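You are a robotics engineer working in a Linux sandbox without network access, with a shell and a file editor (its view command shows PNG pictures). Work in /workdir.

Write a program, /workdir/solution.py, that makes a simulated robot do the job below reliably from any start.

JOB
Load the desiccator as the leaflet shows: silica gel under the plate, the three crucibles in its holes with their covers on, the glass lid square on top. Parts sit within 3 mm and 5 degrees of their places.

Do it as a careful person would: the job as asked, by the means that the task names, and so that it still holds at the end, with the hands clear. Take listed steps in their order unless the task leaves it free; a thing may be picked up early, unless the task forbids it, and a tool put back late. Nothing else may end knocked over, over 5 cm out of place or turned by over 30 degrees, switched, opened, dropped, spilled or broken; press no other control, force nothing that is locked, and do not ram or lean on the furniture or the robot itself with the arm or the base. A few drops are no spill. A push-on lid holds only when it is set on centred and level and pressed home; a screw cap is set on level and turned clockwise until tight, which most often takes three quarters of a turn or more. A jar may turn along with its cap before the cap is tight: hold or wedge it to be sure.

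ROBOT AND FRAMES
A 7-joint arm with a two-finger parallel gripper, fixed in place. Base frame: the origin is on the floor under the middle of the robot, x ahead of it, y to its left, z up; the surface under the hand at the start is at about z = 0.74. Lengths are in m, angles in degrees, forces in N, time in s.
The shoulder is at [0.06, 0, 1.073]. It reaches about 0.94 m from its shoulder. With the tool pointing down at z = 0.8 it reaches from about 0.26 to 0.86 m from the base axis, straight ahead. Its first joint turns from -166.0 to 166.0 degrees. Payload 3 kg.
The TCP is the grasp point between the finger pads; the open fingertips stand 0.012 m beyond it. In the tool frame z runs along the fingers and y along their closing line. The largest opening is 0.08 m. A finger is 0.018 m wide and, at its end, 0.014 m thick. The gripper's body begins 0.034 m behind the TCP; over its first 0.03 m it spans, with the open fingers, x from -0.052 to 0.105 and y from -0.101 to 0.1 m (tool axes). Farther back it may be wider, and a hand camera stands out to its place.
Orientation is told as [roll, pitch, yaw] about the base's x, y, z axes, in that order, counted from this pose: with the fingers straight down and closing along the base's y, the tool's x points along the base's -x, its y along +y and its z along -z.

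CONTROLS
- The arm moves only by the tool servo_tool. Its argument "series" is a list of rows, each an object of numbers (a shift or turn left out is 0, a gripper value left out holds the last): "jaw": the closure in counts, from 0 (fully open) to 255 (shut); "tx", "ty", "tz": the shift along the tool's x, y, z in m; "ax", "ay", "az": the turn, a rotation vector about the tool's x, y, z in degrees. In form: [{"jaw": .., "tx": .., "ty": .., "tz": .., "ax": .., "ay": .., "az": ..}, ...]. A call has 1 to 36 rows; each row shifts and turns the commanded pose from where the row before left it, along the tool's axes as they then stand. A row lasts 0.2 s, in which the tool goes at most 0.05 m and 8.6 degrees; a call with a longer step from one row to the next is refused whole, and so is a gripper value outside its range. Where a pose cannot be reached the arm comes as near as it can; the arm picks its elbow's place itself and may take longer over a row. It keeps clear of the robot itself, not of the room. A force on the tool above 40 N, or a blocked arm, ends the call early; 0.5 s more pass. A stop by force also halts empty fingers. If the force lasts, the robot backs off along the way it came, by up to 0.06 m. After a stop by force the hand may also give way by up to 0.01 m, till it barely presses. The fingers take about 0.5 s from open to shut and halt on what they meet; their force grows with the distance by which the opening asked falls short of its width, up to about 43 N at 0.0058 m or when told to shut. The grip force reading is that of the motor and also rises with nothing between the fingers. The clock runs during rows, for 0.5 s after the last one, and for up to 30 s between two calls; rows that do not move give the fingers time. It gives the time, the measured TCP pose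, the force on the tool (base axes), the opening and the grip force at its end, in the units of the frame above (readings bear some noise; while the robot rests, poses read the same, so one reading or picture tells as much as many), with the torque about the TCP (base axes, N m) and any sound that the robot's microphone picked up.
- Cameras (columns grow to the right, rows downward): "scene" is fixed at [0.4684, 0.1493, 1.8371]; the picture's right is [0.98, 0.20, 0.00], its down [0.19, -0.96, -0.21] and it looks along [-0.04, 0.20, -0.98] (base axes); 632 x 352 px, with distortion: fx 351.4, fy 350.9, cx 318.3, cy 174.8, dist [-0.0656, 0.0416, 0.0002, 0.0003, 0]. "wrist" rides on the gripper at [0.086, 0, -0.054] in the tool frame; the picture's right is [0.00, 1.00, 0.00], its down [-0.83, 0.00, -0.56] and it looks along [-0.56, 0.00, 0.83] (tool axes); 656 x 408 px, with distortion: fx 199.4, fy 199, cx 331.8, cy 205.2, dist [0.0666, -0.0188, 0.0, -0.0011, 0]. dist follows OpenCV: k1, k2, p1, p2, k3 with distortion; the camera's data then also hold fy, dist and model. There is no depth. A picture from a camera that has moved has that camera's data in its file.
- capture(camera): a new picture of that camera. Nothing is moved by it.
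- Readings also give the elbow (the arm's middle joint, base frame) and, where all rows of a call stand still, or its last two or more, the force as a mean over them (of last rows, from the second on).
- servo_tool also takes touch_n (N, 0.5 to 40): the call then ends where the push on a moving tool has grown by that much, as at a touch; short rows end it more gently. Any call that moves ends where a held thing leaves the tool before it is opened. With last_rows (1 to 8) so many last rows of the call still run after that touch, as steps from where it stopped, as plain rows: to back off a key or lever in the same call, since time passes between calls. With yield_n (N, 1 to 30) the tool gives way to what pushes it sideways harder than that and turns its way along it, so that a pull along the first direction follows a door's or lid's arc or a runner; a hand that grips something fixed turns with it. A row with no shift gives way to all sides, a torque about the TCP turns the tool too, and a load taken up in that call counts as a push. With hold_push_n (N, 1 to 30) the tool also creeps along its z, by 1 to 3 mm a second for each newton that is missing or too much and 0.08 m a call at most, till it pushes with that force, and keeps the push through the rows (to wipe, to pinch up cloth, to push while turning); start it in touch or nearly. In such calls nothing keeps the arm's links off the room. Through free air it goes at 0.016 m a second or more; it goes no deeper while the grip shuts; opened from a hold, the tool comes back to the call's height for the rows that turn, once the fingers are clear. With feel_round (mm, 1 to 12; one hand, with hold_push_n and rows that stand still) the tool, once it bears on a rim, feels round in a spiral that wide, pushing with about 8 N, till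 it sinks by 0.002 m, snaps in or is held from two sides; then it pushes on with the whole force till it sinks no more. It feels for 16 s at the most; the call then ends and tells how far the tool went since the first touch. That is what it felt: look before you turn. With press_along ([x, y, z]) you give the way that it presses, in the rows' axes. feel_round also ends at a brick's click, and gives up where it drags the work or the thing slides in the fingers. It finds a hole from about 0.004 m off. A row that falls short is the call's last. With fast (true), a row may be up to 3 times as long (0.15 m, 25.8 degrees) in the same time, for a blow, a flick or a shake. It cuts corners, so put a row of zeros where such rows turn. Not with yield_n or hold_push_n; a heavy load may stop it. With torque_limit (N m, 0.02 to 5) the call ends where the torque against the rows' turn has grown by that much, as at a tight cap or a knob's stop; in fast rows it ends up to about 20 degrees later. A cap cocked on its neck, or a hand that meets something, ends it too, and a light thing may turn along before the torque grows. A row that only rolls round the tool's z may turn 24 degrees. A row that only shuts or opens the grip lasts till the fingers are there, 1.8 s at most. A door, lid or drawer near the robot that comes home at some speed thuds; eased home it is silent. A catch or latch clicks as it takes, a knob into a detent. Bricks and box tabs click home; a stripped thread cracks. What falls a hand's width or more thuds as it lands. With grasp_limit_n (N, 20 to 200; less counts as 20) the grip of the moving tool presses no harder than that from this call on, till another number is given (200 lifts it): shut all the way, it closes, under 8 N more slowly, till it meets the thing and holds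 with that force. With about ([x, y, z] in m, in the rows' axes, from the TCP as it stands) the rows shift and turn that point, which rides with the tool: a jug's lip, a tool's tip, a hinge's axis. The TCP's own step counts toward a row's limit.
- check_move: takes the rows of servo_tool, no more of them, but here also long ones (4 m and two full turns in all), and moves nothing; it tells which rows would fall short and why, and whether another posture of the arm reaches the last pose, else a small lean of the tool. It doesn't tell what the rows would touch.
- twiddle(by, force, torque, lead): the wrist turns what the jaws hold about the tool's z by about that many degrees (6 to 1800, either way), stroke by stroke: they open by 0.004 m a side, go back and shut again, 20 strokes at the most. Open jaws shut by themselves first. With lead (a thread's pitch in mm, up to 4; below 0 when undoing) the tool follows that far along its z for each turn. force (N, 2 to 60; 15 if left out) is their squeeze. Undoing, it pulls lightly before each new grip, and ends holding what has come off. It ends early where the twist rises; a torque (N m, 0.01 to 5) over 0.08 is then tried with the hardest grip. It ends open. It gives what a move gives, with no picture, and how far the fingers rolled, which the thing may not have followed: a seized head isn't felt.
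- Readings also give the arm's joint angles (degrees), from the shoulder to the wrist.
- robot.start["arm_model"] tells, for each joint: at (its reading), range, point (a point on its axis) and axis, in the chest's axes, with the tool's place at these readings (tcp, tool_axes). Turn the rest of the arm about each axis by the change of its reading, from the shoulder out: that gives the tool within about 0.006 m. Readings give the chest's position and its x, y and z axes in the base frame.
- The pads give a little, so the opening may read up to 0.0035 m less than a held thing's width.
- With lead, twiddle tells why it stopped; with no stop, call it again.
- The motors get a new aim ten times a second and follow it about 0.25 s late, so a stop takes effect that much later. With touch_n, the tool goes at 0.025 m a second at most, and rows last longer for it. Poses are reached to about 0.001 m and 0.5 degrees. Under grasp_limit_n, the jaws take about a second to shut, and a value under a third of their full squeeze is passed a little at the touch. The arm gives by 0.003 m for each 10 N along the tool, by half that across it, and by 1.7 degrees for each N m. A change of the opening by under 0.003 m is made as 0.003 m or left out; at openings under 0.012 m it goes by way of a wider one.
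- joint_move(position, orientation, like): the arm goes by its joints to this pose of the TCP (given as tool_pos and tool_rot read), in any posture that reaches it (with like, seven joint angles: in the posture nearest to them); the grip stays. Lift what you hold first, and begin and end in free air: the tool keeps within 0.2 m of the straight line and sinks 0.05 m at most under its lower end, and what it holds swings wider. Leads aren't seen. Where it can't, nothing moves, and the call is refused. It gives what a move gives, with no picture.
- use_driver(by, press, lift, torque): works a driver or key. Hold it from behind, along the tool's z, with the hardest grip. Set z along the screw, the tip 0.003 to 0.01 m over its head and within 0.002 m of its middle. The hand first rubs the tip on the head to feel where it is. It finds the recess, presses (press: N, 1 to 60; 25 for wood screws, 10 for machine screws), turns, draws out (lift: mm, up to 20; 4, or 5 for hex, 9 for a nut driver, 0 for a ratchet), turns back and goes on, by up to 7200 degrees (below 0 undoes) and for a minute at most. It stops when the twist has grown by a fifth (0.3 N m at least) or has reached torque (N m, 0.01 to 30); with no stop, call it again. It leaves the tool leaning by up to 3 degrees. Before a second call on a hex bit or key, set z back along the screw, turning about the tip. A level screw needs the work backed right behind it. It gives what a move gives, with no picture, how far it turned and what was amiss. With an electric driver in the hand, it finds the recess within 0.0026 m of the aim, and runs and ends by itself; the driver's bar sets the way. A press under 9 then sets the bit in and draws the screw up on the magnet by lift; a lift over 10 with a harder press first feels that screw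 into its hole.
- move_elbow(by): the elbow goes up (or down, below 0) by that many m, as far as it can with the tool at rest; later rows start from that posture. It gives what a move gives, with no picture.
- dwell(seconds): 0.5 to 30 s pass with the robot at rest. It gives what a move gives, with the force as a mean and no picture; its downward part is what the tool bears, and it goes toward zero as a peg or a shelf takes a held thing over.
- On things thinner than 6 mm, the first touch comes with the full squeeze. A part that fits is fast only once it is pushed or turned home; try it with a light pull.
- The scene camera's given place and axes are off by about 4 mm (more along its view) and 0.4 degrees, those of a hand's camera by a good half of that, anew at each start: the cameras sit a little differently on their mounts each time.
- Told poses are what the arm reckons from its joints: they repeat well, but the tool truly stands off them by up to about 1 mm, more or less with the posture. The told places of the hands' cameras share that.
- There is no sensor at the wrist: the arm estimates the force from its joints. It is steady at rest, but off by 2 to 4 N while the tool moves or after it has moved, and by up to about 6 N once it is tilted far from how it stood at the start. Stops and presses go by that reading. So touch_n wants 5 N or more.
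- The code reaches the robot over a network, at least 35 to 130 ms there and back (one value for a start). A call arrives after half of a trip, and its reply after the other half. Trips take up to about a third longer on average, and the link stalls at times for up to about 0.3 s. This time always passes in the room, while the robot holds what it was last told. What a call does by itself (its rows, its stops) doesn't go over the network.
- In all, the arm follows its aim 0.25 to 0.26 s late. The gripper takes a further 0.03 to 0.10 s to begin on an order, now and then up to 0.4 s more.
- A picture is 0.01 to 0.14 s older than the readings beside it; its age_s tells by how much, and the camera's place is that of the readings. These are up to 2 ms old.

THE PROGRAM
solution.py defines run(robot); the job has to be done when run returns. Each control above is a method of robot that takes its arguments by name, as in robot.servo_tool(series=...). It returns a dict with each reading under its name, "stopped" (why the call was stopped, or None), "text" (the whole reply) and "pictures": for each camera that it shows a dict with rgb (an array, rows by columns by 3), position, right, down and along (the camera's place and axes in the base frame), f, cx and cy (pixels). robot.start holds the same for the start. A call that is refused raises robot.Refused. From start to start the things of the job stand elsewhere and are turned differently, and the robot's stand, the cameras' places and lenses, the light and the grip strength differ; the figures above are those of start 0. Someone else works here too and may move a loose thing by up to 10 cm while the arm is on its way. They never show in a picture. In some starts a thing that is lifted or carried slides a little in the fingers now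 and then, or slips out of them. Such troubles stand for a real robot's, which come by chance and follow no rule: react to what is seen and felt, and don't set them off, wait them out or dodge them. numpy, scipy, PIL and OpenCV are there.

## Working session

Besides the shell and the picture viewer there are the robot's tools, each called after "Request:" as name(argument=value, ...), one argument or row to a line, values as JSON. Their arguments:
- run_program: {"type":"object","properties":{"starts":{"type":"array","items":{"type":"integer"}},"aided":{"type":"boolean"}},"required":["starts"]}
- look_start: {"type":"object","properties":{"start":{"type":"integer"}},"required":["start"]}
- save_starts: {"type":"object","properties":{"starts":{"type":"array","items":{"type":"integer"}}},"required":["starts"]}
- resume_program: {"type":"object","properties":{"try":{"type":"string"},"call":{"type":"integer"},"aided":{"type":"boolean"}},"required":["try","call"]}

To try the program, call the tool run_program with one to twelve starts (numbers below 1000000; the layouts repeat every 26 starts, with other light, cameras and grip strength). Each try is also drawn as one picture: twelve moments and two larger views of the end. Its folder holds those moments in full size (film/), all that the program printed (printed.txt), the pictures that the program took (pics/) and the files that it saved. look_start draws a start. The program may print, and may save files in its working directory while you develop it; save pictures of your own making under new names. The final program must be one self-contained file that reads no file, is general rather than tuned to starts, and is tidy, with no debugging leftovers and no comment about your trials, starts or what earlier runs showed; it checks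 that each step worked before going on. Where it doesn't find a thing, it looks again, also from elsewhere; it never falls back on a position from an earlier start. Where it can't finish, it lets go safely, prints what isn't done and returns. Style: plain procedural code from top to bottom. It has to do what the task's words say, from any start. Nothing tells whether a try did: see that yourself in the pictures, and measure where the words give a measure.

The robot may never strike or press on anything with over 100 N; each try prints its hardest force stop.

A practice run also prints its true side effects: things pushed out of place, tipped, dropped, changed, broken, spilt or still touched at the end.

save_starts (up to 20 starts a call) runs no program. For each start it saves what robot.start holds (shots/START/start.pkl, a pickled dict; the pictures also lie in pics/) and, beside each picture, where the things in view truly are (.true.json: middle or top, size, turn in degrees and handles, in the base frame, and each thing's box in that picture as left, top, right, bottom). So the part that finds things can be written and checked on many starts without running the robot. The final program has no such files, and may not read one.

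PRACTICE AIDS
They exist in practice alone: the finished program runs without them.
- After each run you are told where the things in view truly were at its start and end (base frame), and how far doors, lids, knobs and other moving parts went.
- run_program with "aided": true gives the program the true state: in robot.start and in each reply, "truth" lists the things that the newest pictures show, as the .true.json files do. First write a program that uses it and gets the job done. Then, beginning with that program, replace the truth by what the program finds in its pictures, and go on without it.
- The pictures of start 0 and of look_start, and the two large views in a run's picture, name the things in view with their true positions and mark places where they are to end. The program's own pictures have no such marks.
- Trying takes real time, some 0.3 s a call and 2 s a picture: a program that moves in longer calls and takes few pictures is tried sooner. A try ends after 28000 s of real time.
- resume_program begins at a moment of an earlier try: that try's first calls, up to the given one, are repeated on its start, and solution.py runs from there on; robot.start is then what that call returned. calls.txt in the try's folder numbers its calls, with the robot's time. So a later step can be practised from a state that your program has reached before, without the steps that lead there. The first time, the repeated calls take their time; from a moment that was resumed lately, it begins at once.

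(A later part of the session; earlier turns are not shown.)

View /workdir/view/sc2.png

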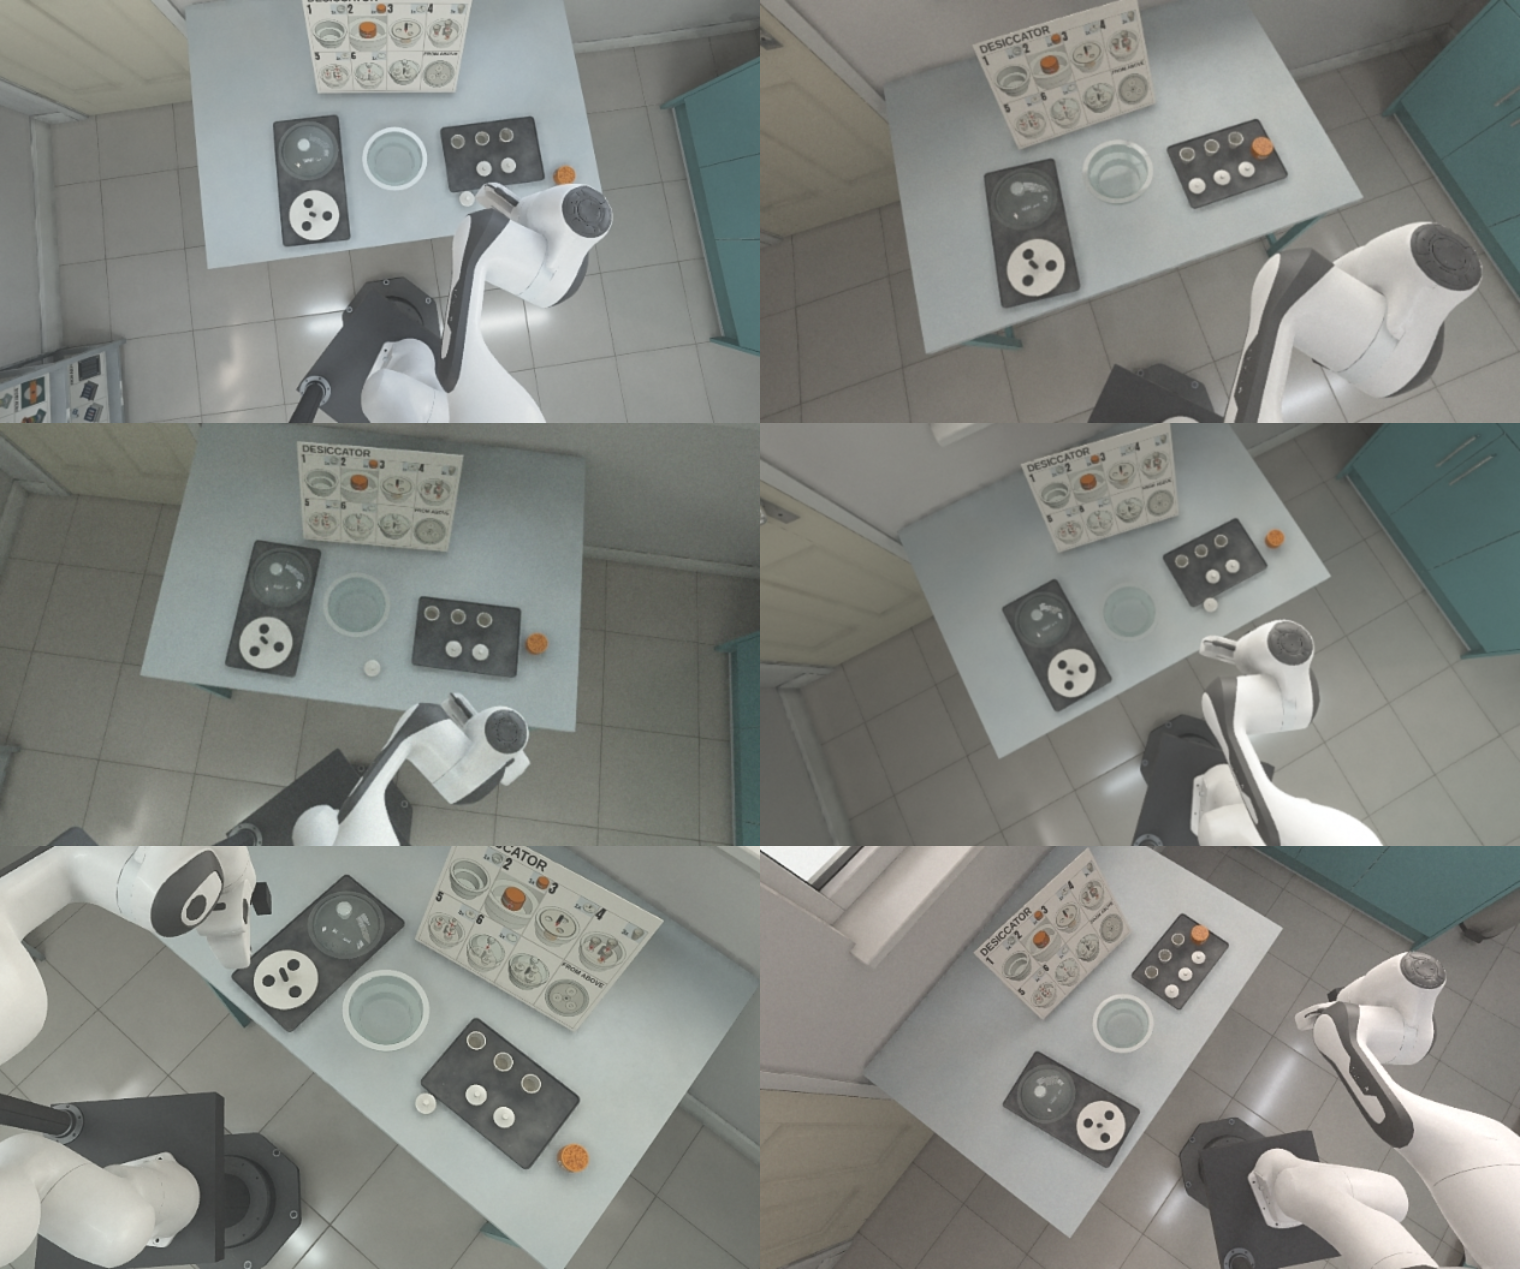

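View /workdir/view/sc3.png

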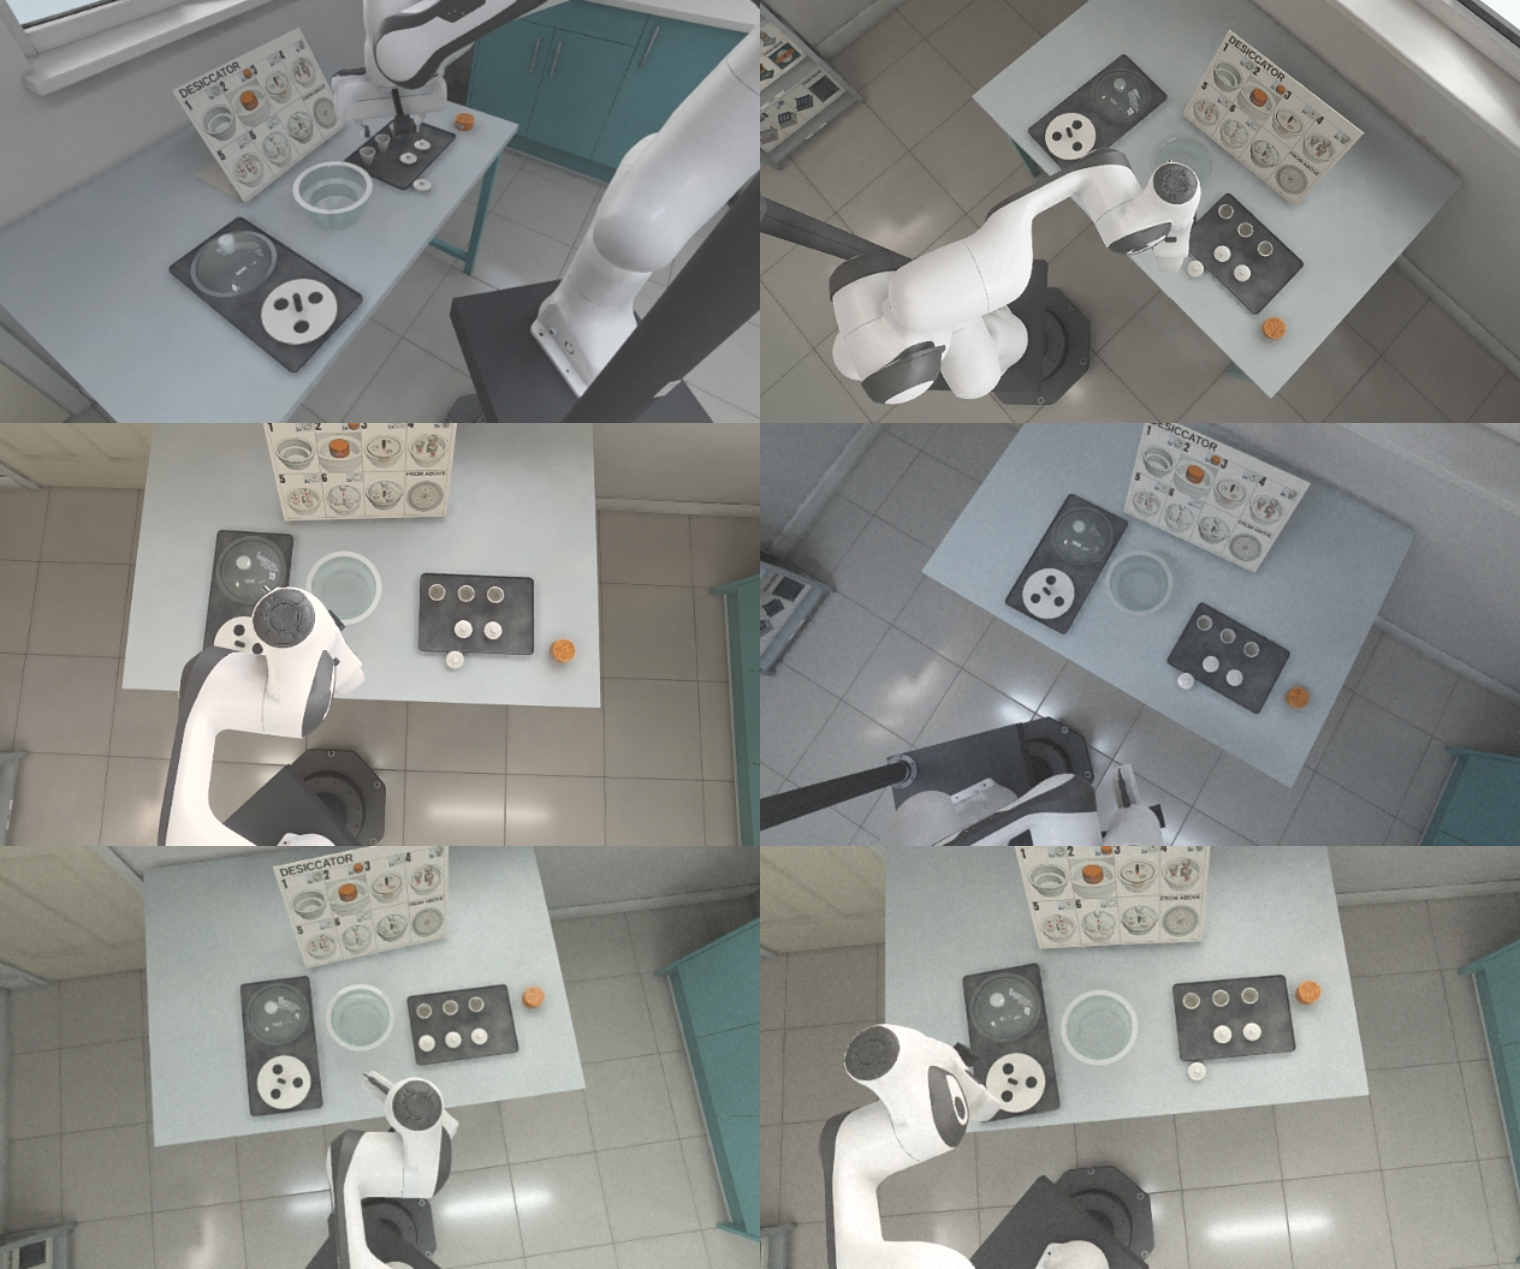

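```bash
cd /workdir; python3 -c "
import json,pickle,numpy as np
from scipy.spatial.transform import Rotation as Ro
R0=np.diag([-1.,1,-1])
for i in range(0,26,3):
    s=pickle.load(open(f'shots/{i}/start.pkl','rb')); w=s['pictures']['wrist']
    R=Ro.from_euler('xyz',s['tool_rot'],degrees=True).as_matrix()@R0
    print(i,np.round(R.T@(w['position']-s['tool_pos']),4),np.round(R.T@w['along'],3),w['cx'],w['cy'],w['fy'],w['dist'],s['joint angles'],s['arm_model']['range'][-1])
"
mkdir -p dev
cat > dev/mot.py <<'E'
import numpy as np, cv2, json, pickle
from scipy.spatial.transform import Rotation as Ro
R0=np.diag([-1.,1,-1])
def pose(r):
    return np.array(r['tool_pos'],float), Ro.from_euler('xyz',r['tool_rot'],degrees=True).as_matrix()@R0
def rot(yaw,pitch=0.,roll=0.):
    return Ro.from_euler('xyz',[roll,pitch,yaw],degrees=True).as_matrix()@R0
def rows(p,R,p1,R1,step=0.04,turn=8.0,jaw=None):
    rv=Ro.from_matrix(R.T@R1).as_rotvec()
    n=int(max(1,np.ceil(np.linalg.norm(p1-p)/step),np.ceil(np.degrees(np.linalg.norm(rv))/turn)))
    out=[];Rk=R
    for k in range(n):
        d=Rk.T@(p1-p)/n; a=np.degrees(rv)/n
        out.append(dict(tx=d[0],ty=d[1],tz=d[2],ax=a[0],ay=a[1],az=a[2]))
        if jaw is not None: out[-1]['jaw']=jaw
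        Rk=Rk@Ro.from_rotvec(rv/n).as_matrix()
    return [{k:float(v) for k,v in o.items()} for o in out]
S={}
def go(robot,p1,R1,step=0.04,jaw=None,**kw):
    p,R=pose(S['r']); rs=rows(p,R,np.array(p1,float),R1,step,jaw=jaw)
    for i in range(0,len(rs),36):
        S['r']=robot.servo_tool(series=rs[i:i+36],**kw)
        if S['r']['stopped']: break
    r=S['r']; p,R=pose(r)
    print('go',np.round(p1,4),'err',np.round((p-p1)*1000,1),round(np.degrees(np.linalg.norm(Ro.from_matrix(R.T@R1).as_rotvec())),2),'F',r['force'],'w',r['grip_width'],r['grip_force'],'t',r['t'],r['stopped'],r['joint angles'],list(r.get('pictures',{})))
    return r
def things(r): 
    d={}
    for x in r['truth']: d.setdefault(x['name'].split()[-1],[]).append(x)
    return d
E
cat > dev/e1.py <<'E'
def run(robot):
    S['r']=robot.start
    print(robot.start['truth'][0])
    go(robot,[0.45,0.42,1.05],rot(45))
    print(S['r']['text'])
    robot.capture(camera='wrist')
    go(robot,[0.60,0.52,1.02],rot(45,-10))
    r=robot.capture(camera='wrist'); print(r['text'],r.keys())
    go(robot,[0.62,0.60,0.97],rot(45,-15))
    robot.capture(camera='wrist')
    go(robot,[0.70,0.50,0.97],rot(45,-15))
    robot.capture(camera='wrist')
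    go(robot,[0.516,0.454,0.95],rot(45))
    robot.capture(camera='wrist')
    go(robot,[0.516,0.454,0.86],rot(45))
    robot.capture(camera='wrist')
    go(robot,[0.45,0.39,0.87],rot(45,-20))
    robot.capture(camera='wrist')
    go(robot,[0.262,0.552,0.92],rot(60))
    go(robot,[0.262,0.552,0.84],rot(60))
    robot.capture(camera='wrist')
    go(robot,[0.36,0.66,0.87],rot(60))
    robot.capture(camera='wrist')
    go(robot,[0.5,0.45,0.95],rot(45))
    go(robot,[0.66,0.25,0.90],rot(30))
    go(robot,[0.66,0.25,0.82],rot(30))
    robot.capture(camera='wrist')
    go(robot,[0.80,0.09,0.82],rot(10))
    robot.capture(camera='wrist')
    go(robot,[0.7,0.09,0.95],rot(10))
E
cat dev/mot.py dev/e1.py > solution.py
```

```text
0 [ 0.0852  0.0001 -0.0539] [-0.563  0.     0.826] 331.8 205.2 199.0 [ 0.0666 -0.0188  0.     -0.0011  0.    ] [66.1, -9.8, 0.3, 134.5, 0.1, 55.3, 66.4] [-209.0, 119.0]
3 [ 0.0852 -0.0003 -0.0541] [-0.562  0.     0.827] 331.8 205.2 199.0 [ 0.0666 -0.0188  0.     -0.0011  0.    ] [17.3, -17.4, 1.0, 144.7, 0.4, 52.7, 18.0] [-209.0, 119.0]
6 [ 0.086  -0.0004 -0.0539] [-0.563  0.002  0.827] 331.8 205.2 199.0 [ 0.0666 -0.0188  0.     -0.0011  0.    ] [78.6, -10.3, 0.7, 137.8, 0.2, 52.5, 79.2] [-209.0, 119.0]
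9 [ 0.0858 -0.0005 -0.0536] [-0.562 -0.     0.827] 331.8 205.2 199.0 [ 0.0666 -0.0188  0.     -0.0011  0.    ] [5.1, -26.2, 0.8, 145.6, 0.4, 60.6, 5.6] [-209.0, 119.0]
12 [ 0.0863 -0.0002 -0.0539] [-0.563 -0.     0.827] 331.8 205.2 199.0 [ 0.0666 -0.0188  0.     -0.0011  0.    ] [10.3, -22.1, 0.8, 138.4, 0.4, 63.7, 10.9] [-209.0, 119.0]
15 [ 0.0862 -0.0005 -0.0537] [-0.564  0.     0.826] 331.8 205.2 199.0 [ 0.0666 -0.0188  0.     -0.0011  0.    ] [23.6, -33.6, -3.8, 154.7, -2.4, 58.9, 21.7] [-209.0, 119.0]
18 [ 0.0852  0.     -0.0536] [-0.561  0.     0.828] 331.8 205.2 199.0 [ 0.0666 -0.0188  0.     -0.0011  0.    ] [42.9, -14.2, 0.8, 143.4, 0.2, 50.8, 43.5] [-209.0, 119.0]
21 [ 0.0861  0.0006 -0.0535] [-0.562 -0.001  0.827] 331.8 205.2 199.0 [ 0.0666 -0.0188  0.     -0.0011  0.    ] [-0.9, -27.7, -1.4, 151.0, -0.9, 56.6, -1.8] [-209.0, 119.0]
24 [ 0.0862  0.0002 -0.0535] [-0.562 -0.001  0.827] 331.8 205.2 199.0 [ 0.0666 -0.0188  0.     -0.0011  0.    ] [16.2, -36.9, 1.3, 147.2, 0.8, 69.7, 16.9] [-209.0, 119.0]
```

Request:
run_program(
  starts=[0],
  aided=true,
)

```text
start 0: the program ran to its end; ended at 25 s after 26 calls; force stops 0; side effects: none; picture: runs/003_start0/film.png
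truly, at the start (base frame, m): desiccator bowl middle [0.516, 0.454, 0.783], turned -26.0 degrees; silica gel can middle [0.808, 0.092, 0.755], turned -9.0 degrees; porcelain plate middle [0.262, 0.552, 0.77], turned -21.0 degrees; crucible middle [0.655, 0.345, 0.764], turned -45.0 degrees; crucible cover middle [0.55, 0.224, 0.753], turned -169.0 degrees; crucible middle [0.706, 0.294, 0.764], turned -45.0 degrees; crucible cover middle [0.646, 0.235, 0.755], turned -45.0 degrees; crucible middle [0.757, 0.243, 0.764], turned -45.0 degrees; crucible cover middle [0.699, 0.182, 0.755], turned -45.0 degrees; desiccator lid middle [0.389, 0.699, 0.783], turned -41.0 degrees; desiccator tray middle [0.331, 0.632, 0.745], turned -41.0 degrees
truly, at the end (base frame, m): desiccator bowl middle [0.516, 0.454, 0.783], turned -26.0 degrees; silica gel can middle [0.808, 0.092, 0.755], turned -9.0 degrees; porcelain plate middle [0.262, 0.552, 0.77], turned -21.0 degrees; crucible middle [0.655, 0.345, 0.764], turned -45.0 degrees; crucible cover middle [0.55, 0.224, 0.753], turned -169.0 degrees; crucible middle [0.706, 0.294, 0.764], turned -45.0 degrees; crucible cover middle [0.646, 0.235, 0.755], turned -45.0 degrees; crucible middle [0.757, 0.243, 0.764], turned -45.0 degrees; crucible cover middle [0.699, 0.182, 0.755], turned -45.0 degrees; desiccator lid middle [0.389, 0.699, 0.783], turned -41.0 degrees; crucible tray middle [0.7, 0.241, 0.745], turned -45.0 degrees
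 [ 0.5  0.  -0.1] 0.3 F [-0.1, 0.3, 0.7] w 0.0801 0.0 t 1.8 None [56.0, 5.6, -9.2, 114.8, 1.0, 59.7, 1.0] []
t: 1.8
tool_pos: [0.4505, 0.42, 1.0499]
tool_rot: [0.0, 0.0, 45.3]
force: [-0.1, 0.3, 0.7]
wrist_torque: [-0.07, 0.04, -0.19]
grip_width: 0.0801
grip_force: 0.0
joint angles: [56.0, 5.6, -9.2, 114.8, 1.0, 59.7, 1.0]
elbow: [0.133, 0.085, 1.3799]
joints allow a turn about the tool's z of: [120.0, -210.0]
chest position: [0.0001, 0.0002, 1.0729]
chest axes: [[1.0, 0.0, -0.0001], [0.0, 1.0, 0.0], [0.0001, 0.0, 1.0]]
go [0.6  0.52 1.02] err [-0.3 -0.7 -0.9] 0.22 F [0.9, -0.4, -0.4] w 0.0801 0.0 t 3.6 None [51.8, 33.8, -10.4, 80.9, 7.0, 56.0, -4.7] []
taken dict_keys(['stopped', 'text', 'taken', 'truth', 'pictures'])
go [0.62 0.6  0.97] err [-0.3 -0.4  0.9] 0.22 F [0.8, 0.1, -0.8] w 0.0801 0.0 t 5.1 None [52.2, 50.0, -8.5, 62.1, 7.4, 53.2, -1.0] []
go [0.7  0.5  0.97] err [0.1 0.6 0.9] 0.36 F [0.6, 2.1, -0.2] w 0.0801 0.0 t 6.5 None [42.3, 47.8, -7.2, 65.9, 9.5, 51.8, -11.8] []
go [0.516 0.454 0.95 ] err [ 0.   0.4 -0.5] 0.36 F [-0.3, 0.1, -0.5] w 0.0801 0.0 t 8.2 None [54.1, 24.1, -10.1, 104.4, 5.0, 52.0, -3.0] []
go [0.516 0.454 0.86 ] err [-0.3  0.3  0.2] 0.3 F [-0.3, 0.4, 0.5] w 0.0801 0.1 t 9.4 None [52.6, 32.4, -8.3, 105.7, 6.4, 42.6, -3.9] []
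go [0.45 0.39 0.87] err [-0.2 -0.5  0.1] 0.25 F [-0.7, 0.8, 0.1] w 0.0801 0.1 t 10.7 None [51.0, 16.4, -4.3, 139.9, 10.5, 3.8, -8.5] []
go [0.262 0.552 0.92 ] err [ 0.4 -0.5 -0.8] 0.42 F [0.0, -1.2, 0.4] w 0.0801 0.0 t 12.7 None [74.9, 18.0, -5.1, 118.5, 1.8, 43.7, 8.8] []
go [0.262 0.552 0.84 ] err [0.  0.9 0.1] 0.3 F [1.5, -0.5, -0.2] w 0.0801 0.1 t 13.7 None [73.4, 26.8, -3.5, 119.1, 3.1, 33.9, 7.9] []
go [0.36 0.66 0.87] err [-0.7  0.1  0. ] 0.28 F [0.0, 0.0, -0.3] w 0.0801 0.0 t 15.1 None [69.2, 44.6, -4.7, 82.3, 4.3, 53.5, 3.3] []
go [0.5  0.45 0.95] err [0.5 0.7 0.2] 0.22 F [0.2, 1.0, -0.3] w 0.0801 0.1 t 17.2 None [57.9, 22.0, -13.2, 107.8, 6.3, 50.7, -3.6] []
go [0.66 0.25 0.9 ] err [-0.2  0.9 -0.2] 0.22 F [0.2, -0.4, 0.4] w 0.0801 0.1 t 19.9 None [39.0, 30.3, -17.9, 104.0, 12.1, 47.3, -14.9] []
go [0.66 0.25 0.82] err [ 1.1 -1.1  0. ] 0.17 F [0.1, 1.1, 0.2] w 0.0801 0.0 t 21.6 None [37.7, 38.8, -16.4, 103.2, 16.0, 40.3, -17.5] []
go [0.8  0.09 0.82] err [0.  0.4 0.5] 0.14 F [0.7, 1.8, -1.0] w 0.0801 0.2 t 23.5 None [20.5, 55.2, -19.1, 73.8, 19.5, 54.2, -12.3] []
go [0.7  0.09 0.95] err [-0.2  0.1 -0.4] 0.2 F [-0.1, -0.1, 0.0] w 0.0801 0.0 t 25.3 None [31.3, 26.5, -26.0, 103.6, 14.2, 53.0, -10.9] []
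```

```bash
cd /workdir; ls -R runs/003_start0 | head -60; cat runs/003_start0/calls.txt | head -5 | cut -c1-300; python3 -c "
import cv2,glob,numpy as np
fs=sorted(glob.glob('runs/003_start0/pics/*wrist.png'))
ims=[cv2.imread(f) for f in fs][1:]
while len(ims)<12: ims.append(ims[0]*0)
cv2.imwrite('view/a.png',np.vstack([np.hstack(ims[k:k+2]) for k in (0,2,4)]))
cv2.imwrite('view/b.png',np.vstack([np.hstack(ims[k:k+2]) for k in (6,8,10)]))
"
```

```text
runs/003_start0:
calls.txt
film
film.png
pics
printed.txt
solution.py

runs/003_start0/film:
00_0s.png
01_0s.png
02_5s.png
03_5s.png
04_11s.png
05_11s.png
06_17s.png
07_17s.png
08_23s.png
09_23s.png
10_25s.png
11_25s.png

runs/003_start0/pics:
000_scene.json
000_scene.png
000_wrist.json
000_wrist.png
002_wrist.json
002_wrist.png
004_wrist.json
004_wrist.png
007_wrist.json
007_wrist.png
009_wrist.json
009_wrist.png
011_wrist.json
011_wrist.png
013_wrist.json
013_wrist.png
016_wrist.json
016_wrist.png
019_wrist.json
019_wrist.png
021_wrist.json
021_wrist.png
026_wrist.json
026_wrist.png
029_wrist.json
029_wrist.png
1 1.8 s servo_tool
2 1.9 s capture
3 3.6 s servo_tool
4 3.6 s capture
5 5.1 s servo_tool
```

View /workdir/view/a.png

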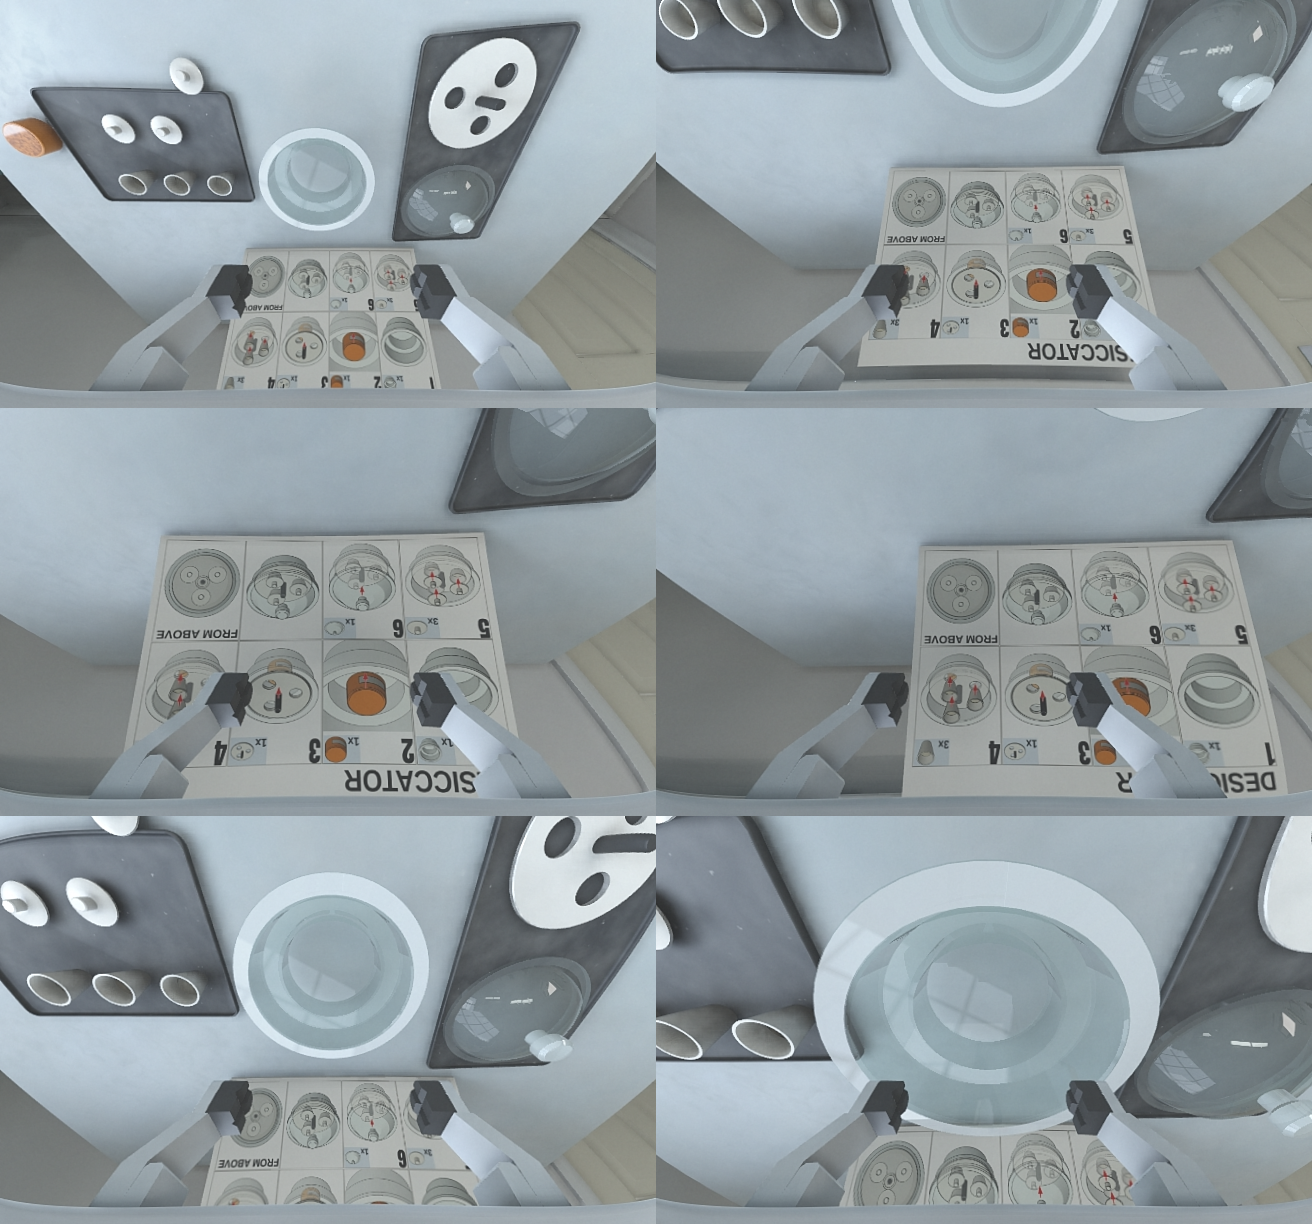

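View /workdir/view/b.png

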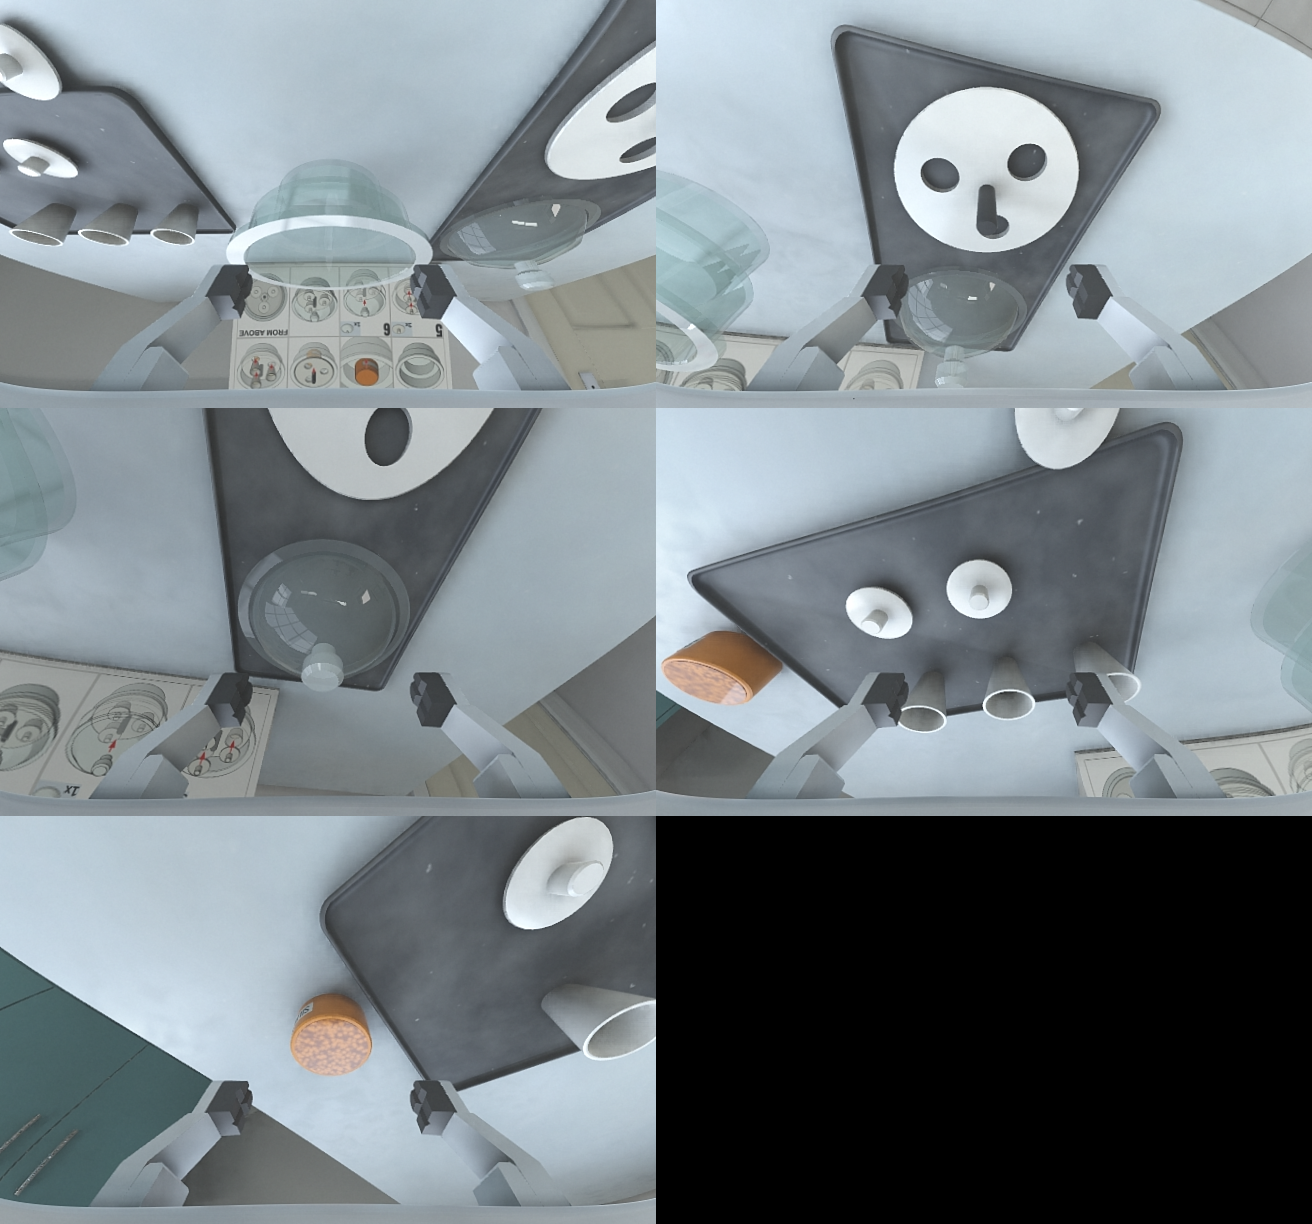

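```bash
cd /workdir; python3 -c "
import cv2,glob,numpy as np
a=cv2.imread('runs/003_start0/pics/007_wrist.png')[::-1,::-1]
b=cv2.imread('runs/003_start0/pics/009_wrist.png')[::-1,::-1]
cv2.imwrite('view/a.png',cv2.resize(a[10:290,130:530],None,fx=3.6,fy=3.6,interpolation=cv2.INTER_CUBIC))
print(cv2.imread('runs/003_start0/film.png').shape, cv2.imread('runs/003_start0/film/05_11s.png').shape)
"
```

```text
(1000, 1280, 3) (400, 640, 3)
```

View /workdir/view/a.png

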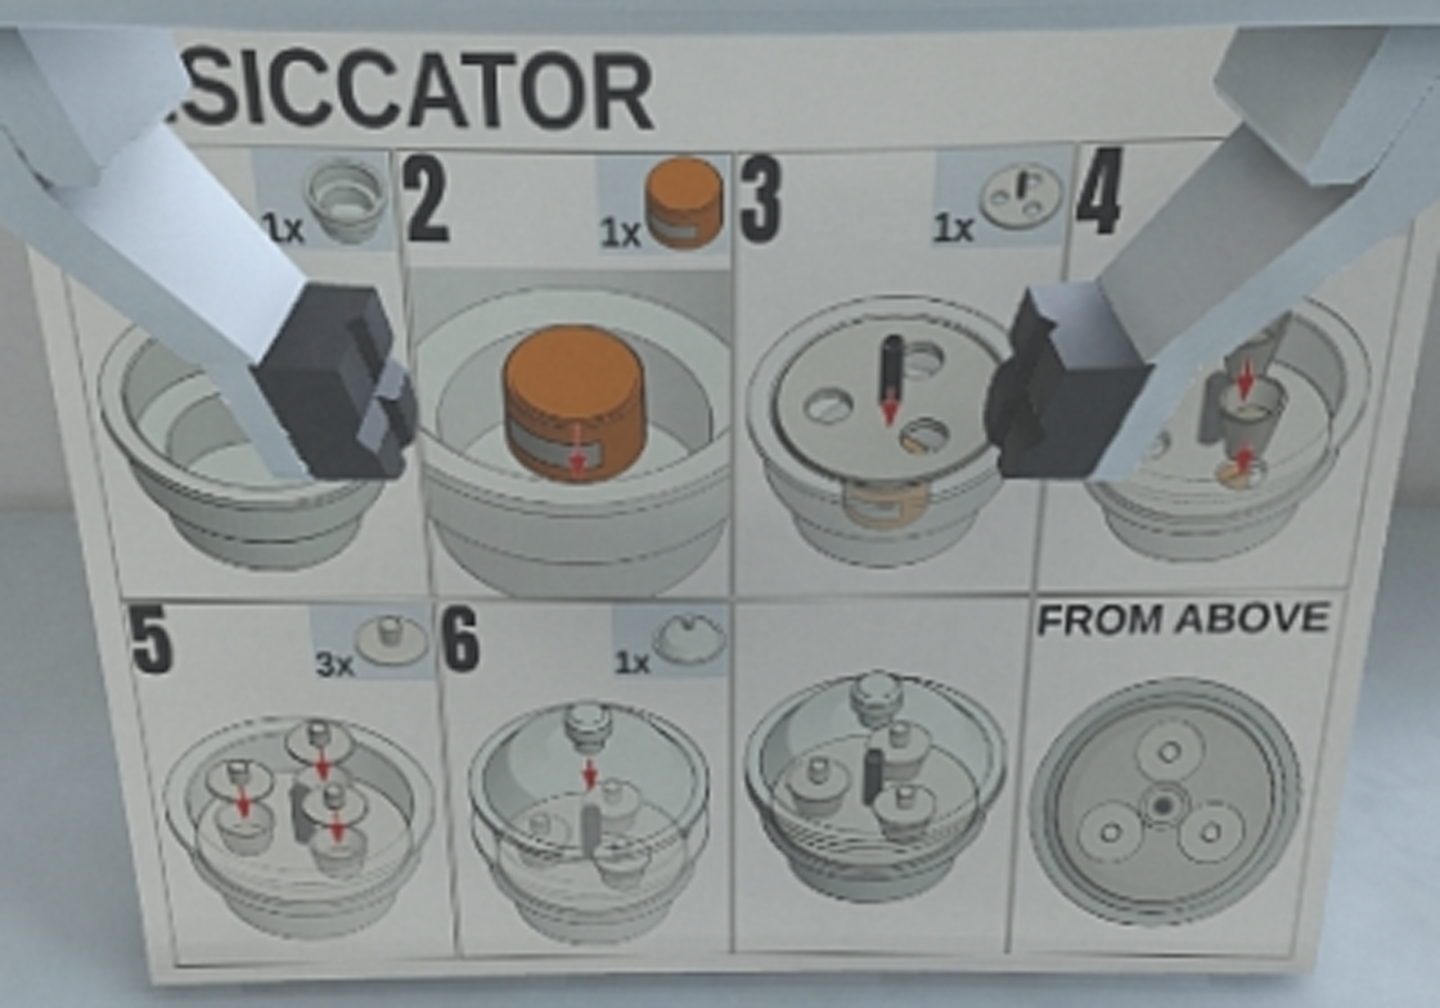

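View /workdir/runs/003_start0/film.png

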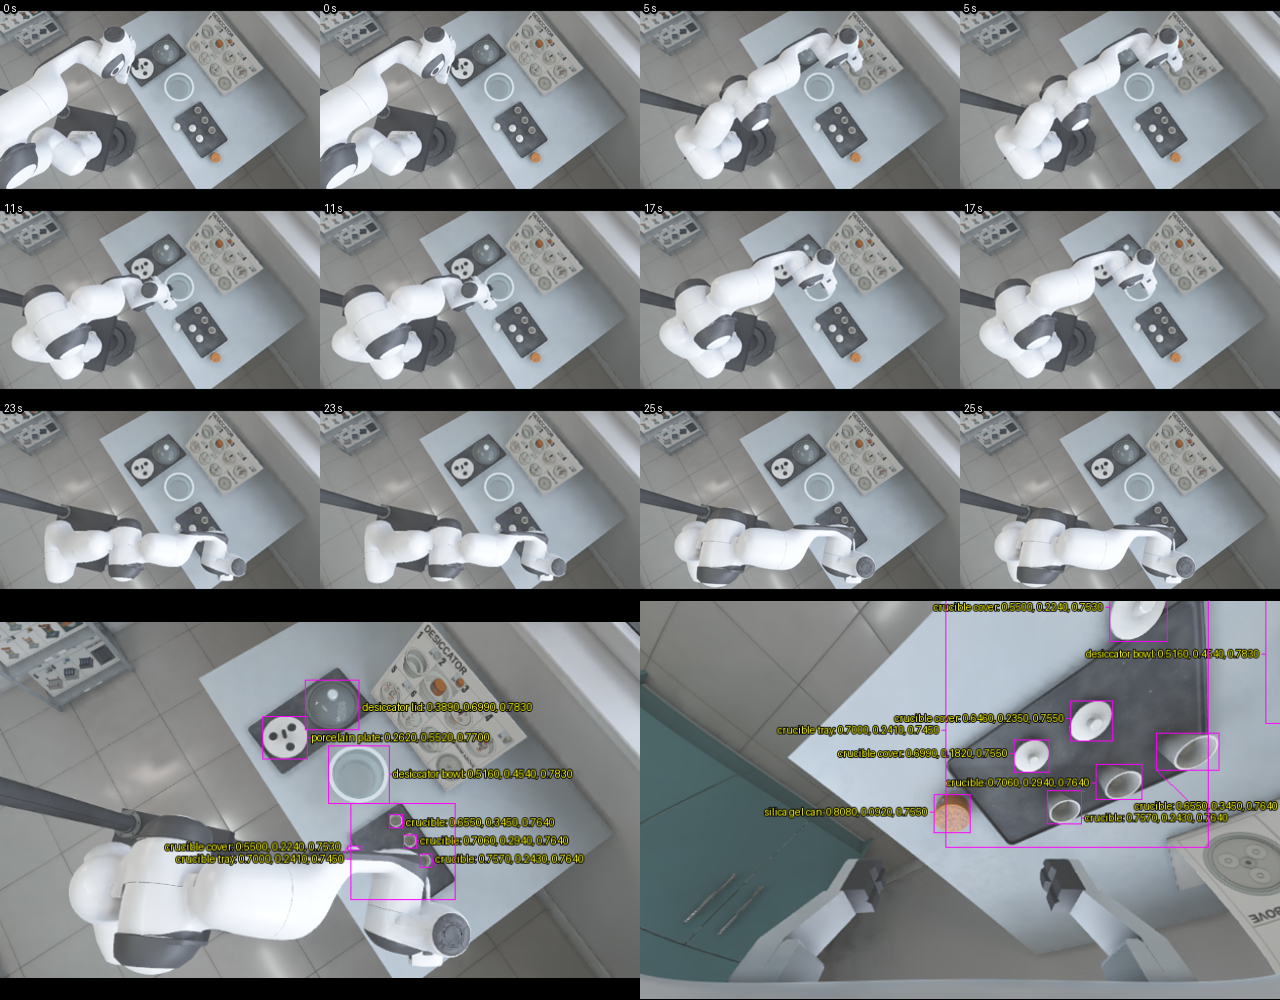

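```bash
cd /workdir; cat > dev/e2.py <<'E'
def run(robot):
    S['r']=robot.start
    T=things(robot.start); out=[]
    def shot(tag,p,R):
        go(robot,p,R); S['r']=robot.servo_tool(series=[{'tx':0}]); r=robot.capture(camera='wrist')
        out.append(dict(tag=tag,pic=r['pictures']['wrist'],r=S['r'],truth=r['truth']))
    def az(p): return np.degrees(np.arctan2(p[1],p[0]-0.06))
    def views(tag,c,z,yaws,pitch=0,back=0.0):
        for y in yaws:
            a=az(c)+y
            shot(tag,[c[0]-back*np.cos(np.radians(a)),c[1]-back*np.sin(np.radians(a)),z],rot(a,pitch))
    c=T['plate'][0]['centre']
    go(robot,[c[0],c[1],0.95],rot(az(c)))
    views('plate',c,0.86,[-90,0,90,180]); views('plate',c,0.815,[180,90,0,-90],back=0.0)
    views('plate',c,0.92,[0])
    c=T['bowl'][0]['centre']
    views('bowl',c,0.92,[0]); views('bowl',c,0.87,[-90,0,90,180]); views('bowl',c,0.87,[90,0],pitch=-20,back=0.03); views('bowl',c,0.92,[0])
    c=T['lid'][0]['centre']
    views('lid',c,0.92,[0]); views('lid',c,0.85,[-90,0,60]); views('lid',c,0.83,[0],pitch=-20,back=0.04); views('lid',c,0.92,[0])
    c=T['crucible'][1]['centre']
    views('cruc',c,0.92,[0]); views('cruc',c,0.805,[-90,0,90,180]); views('cruc',c,0.83,[0])
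    c=T['cover'][1]['centre']
    views('cover',c,0.805,[0,-90,0,90]); views('cover',c,0.78,[0]); views('cover',c,0.80,[0],pitch=-20,back=0.05); views('cover',c,0.83,[0])
    c=T['can'][0]['centre']
    views('can',c,0.83,[0]); views('can',c,0.805,[-90,0,90,180]); views('can',c,0.87,[0])
    for o in out: o['r']={k:v for k,v in o['r'].items() if k!='pictures'}
    pickle.dump(out,open('views.pkl','wb'))
E
cat dev/mot.py dev/e2.py | sed "s/^    print('go'.*/    pass/" > solution.py
```

```text
(no output)
```

Request:
run_program(
  starts=[0],
  aided=true,
)

```text
start 0: the program ran to its end; ended at 147 s after 127 calls; force stops 0; side effects: none; picture: runs/004_start0/film.png
truly, at the start (base frame, m): desiccator bowl middle [0.516, 0.454, 0.783], turned -26.0 degrees; silica gel can middle [0.808, 0.092, 0.755], turned -9.0 degrees; porcelain plate middle [0.262, 0.552, 0.77], turned -21.0 degrees; crucible middle [0.655, 0.345, 0.764], turned -45.0 degrees; crucible cover middle [0.55, 0.224, 0.753], turned -169.0 degrees; crucible middle [0.706, 0.294, 0.764], turned -45.0 degrees; crucible cover middle [0.646, 0.235, 0.755], turned -45.0 degrees; crucible middle [0.757, 0.243, 0.764], turned -45.0 degrees; crucible cover middle [0.699, 0.182, 0.755], turned -45.0 degrees; desiccator lid middle [0.389, 0.699, 0.783], turned -41.0 degrees; desiccator tray middle [0.331, 0.632, 0.745], turned -41.0 degrees
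truly, at the end (base frame, m): desiccator bowl middle [0.516, 0.454, 0.783], turned -26.0 degrees; silica gel can middle [0.808, 0.092, 0.755], turned -9.0 degrees; porcelain plate middle [0.262, 0.552, 0.77], turned -21.0 degrees; crucible middle [0.655, 0.345, 0.764], turned -45.0 degrees; crucible cover middle [0.55, 0.224, 0.753], turned -169.0 degrees; crucible middle [0.706, 0.294, 0.764], turned -45.0 degrees; crucible cover middle [0.646, 0.235, 0.755], turned -45.0 degrees; crucible middle [0.757, 0.243, 0.764], turned -45.0 degrees; crucible cover middle [0.699, 0.182, 0.755], turned -45.0 degrees; desiccator lid middle [0.389, 0.699, 0.783], turned -41.0 degrees; crucible tray middle [0.7, 0.241, 0.745], turned -45.0 degrees
```

```bash
cd /workdir; ls runs/004_start0; cat > dev/v.py <<'E'
import sys; sys.path.insert(0,'dev')
from mot import *
V=pickle.load(open('runs/004_start0/views.pkl','rb'))
for i,o in enumerate(V):
    p,R=pose(o['r']); w=o['pic']
    C=np.array([w['right'],w['down'],w['along']]).T
    if i%4==0: print(i,o['tag'],o['r']['tool_pos'],o['r']['tool_rot'],np.round(R.T@(w['position']-p)*1000,1),np.round(R.T@C,4).ravel()[[0,2,5,7]],o['r']['stopped'])
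print([ (i,o['tag']) for i,o in enumerate(V)])
def crop(i,x0,y0,w,h,s): return cv2.resize(V[i]['pic']['rgb'][y0:y0+h,x0:x0+w,::-1],None,fx=s,fy=s,interpolation=cv2.INTER_CUBIC)
ids=[11,14,19,21,24,32,33,37]
ims=[crop(i,180,60,300,260,1.3) if i<22 else crop(i,256,150,150,130,2.6) for i in ids]
cv2.imwrite('view/a.png',np.vstack([np.hstack(ims[:4]),np.hstack(ims[4:])]))
E
python3 dev/v.py
```

```text
calls.txt
film
film.png
pics
printed.txt
solution.py
views.pkl
0 plate [0.2621, 0.5522, 0.8586] [0.3, 0.1, -20.1] [ 85.5   0.4 -53.7] [-5.000e-04 -5.634e-01  4.000e-04 -5.636e-01] None
4 plate [0.2608, 0.5515, 0.8141] [0.1, 0.0, -110.2] [ 86.1   0.3 -53.8] [ 5.000e-04 -5.623e-01  1.300e-03 -5.622e-01] None
8 plate [0.2614, 0.5522, 0.92] [-0.2, 0.3, 69.7] [ 85.3  -0.4 -53.6] [ 6.00e-04 -5.63e-01  1.00e-04 -5.63e-01] None
12 bowl [0.5161, 0.454, 0.8698] [0.1, 0.1, 134.9] [ 85.9  -0.4 -53.8] [-9.000e-04 -5.618e-01 -3.000e-04 -5.617e-01] None
16 bowl [0.5161, 0.454, 0.9183] [0.2, 0.0, 44.6] [ 85.2  -0.3 -54.1] [ 4.000e-04 -5.625e-01  3.000e-04 -5.625e-01] None
20 lid [0.3898, 0.699, 0.8501] [0.1, 0.0, 124.7] [ 85.6  -0.1 -53.7] [ 0.0011 -0.5616  0.     -0.5616] None
24 cruc [0.7056, 0.2946, 0.8042] [0.2, 0.0, -65.4] [ 85.7   0.3 -53.9] [-3.00e-04 -5.63e-01 -4.00e-04 -5.63e-01] None
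28 cruc [0.7059, 0.2932, 0.8131] [0.1, 0.2, -94.1] [ 86.    0.5 -53.5] [-7.000e-04 -5.631e-01 -3.000e-04 -5.632e-01] None
32 cover [0.6456, 0.2352, 0.8048] [-0.1, -0.1, 111.9] [ 85.5  -0.4 -53.8] [-6.000e-04 -5.622e-01 -2.000e-04 -5.623e-01] None
36 can [0.8076, 0.0919, 0.83] [-0.1, 0.1, 7.1] [ 85.5   0.3 -53.7] [ 2.000e-04 -5.631e-01 -9.000e-04 -5.631e-01] None
40 can [0.808, 0.092, 0.8053] [0.0, 0.0, -173.2] [ 85.9  -0.1 -53.6] [-8.000e-04 -5.612e-01 -1.000e-04 -5.612e-01] None
[(0, 'plate'), (1, 'plate'), (2, 'plate'), (3, 'plate'), (4, 'plate'), (5, 'plate'), (6, 'plate'), (7, 'plate'), (8, 'plate'), (9, 'bowl'), (10, 'bowl'), (11, 'bowl'), (12, 'bowl'), (13, 'bowl'), (14, 'bowl'), (15, 'bowl'), (16, 'bowl'), (17, 'lid'), (18, 'lid'), (19, 'lid'), (20, 'lid'), (21, 'lid'), (22, 'lid'), (23, 'cruc'), (24, 'cruc'), (25, 'cruc'), (26, 'cruc'), (27, 'cruc'), (28, 'cruc'), (29, 'cover'), (30, 'cover'), (31, 'cover'), (32, 'cover'), (33, 'cover'), (34, 'cover'), (35, 'cover'), (36, 'can'), (37, 'can'), (38, 'can'), (39, 'can'), (40, 'can'), (41, 'can')]
```

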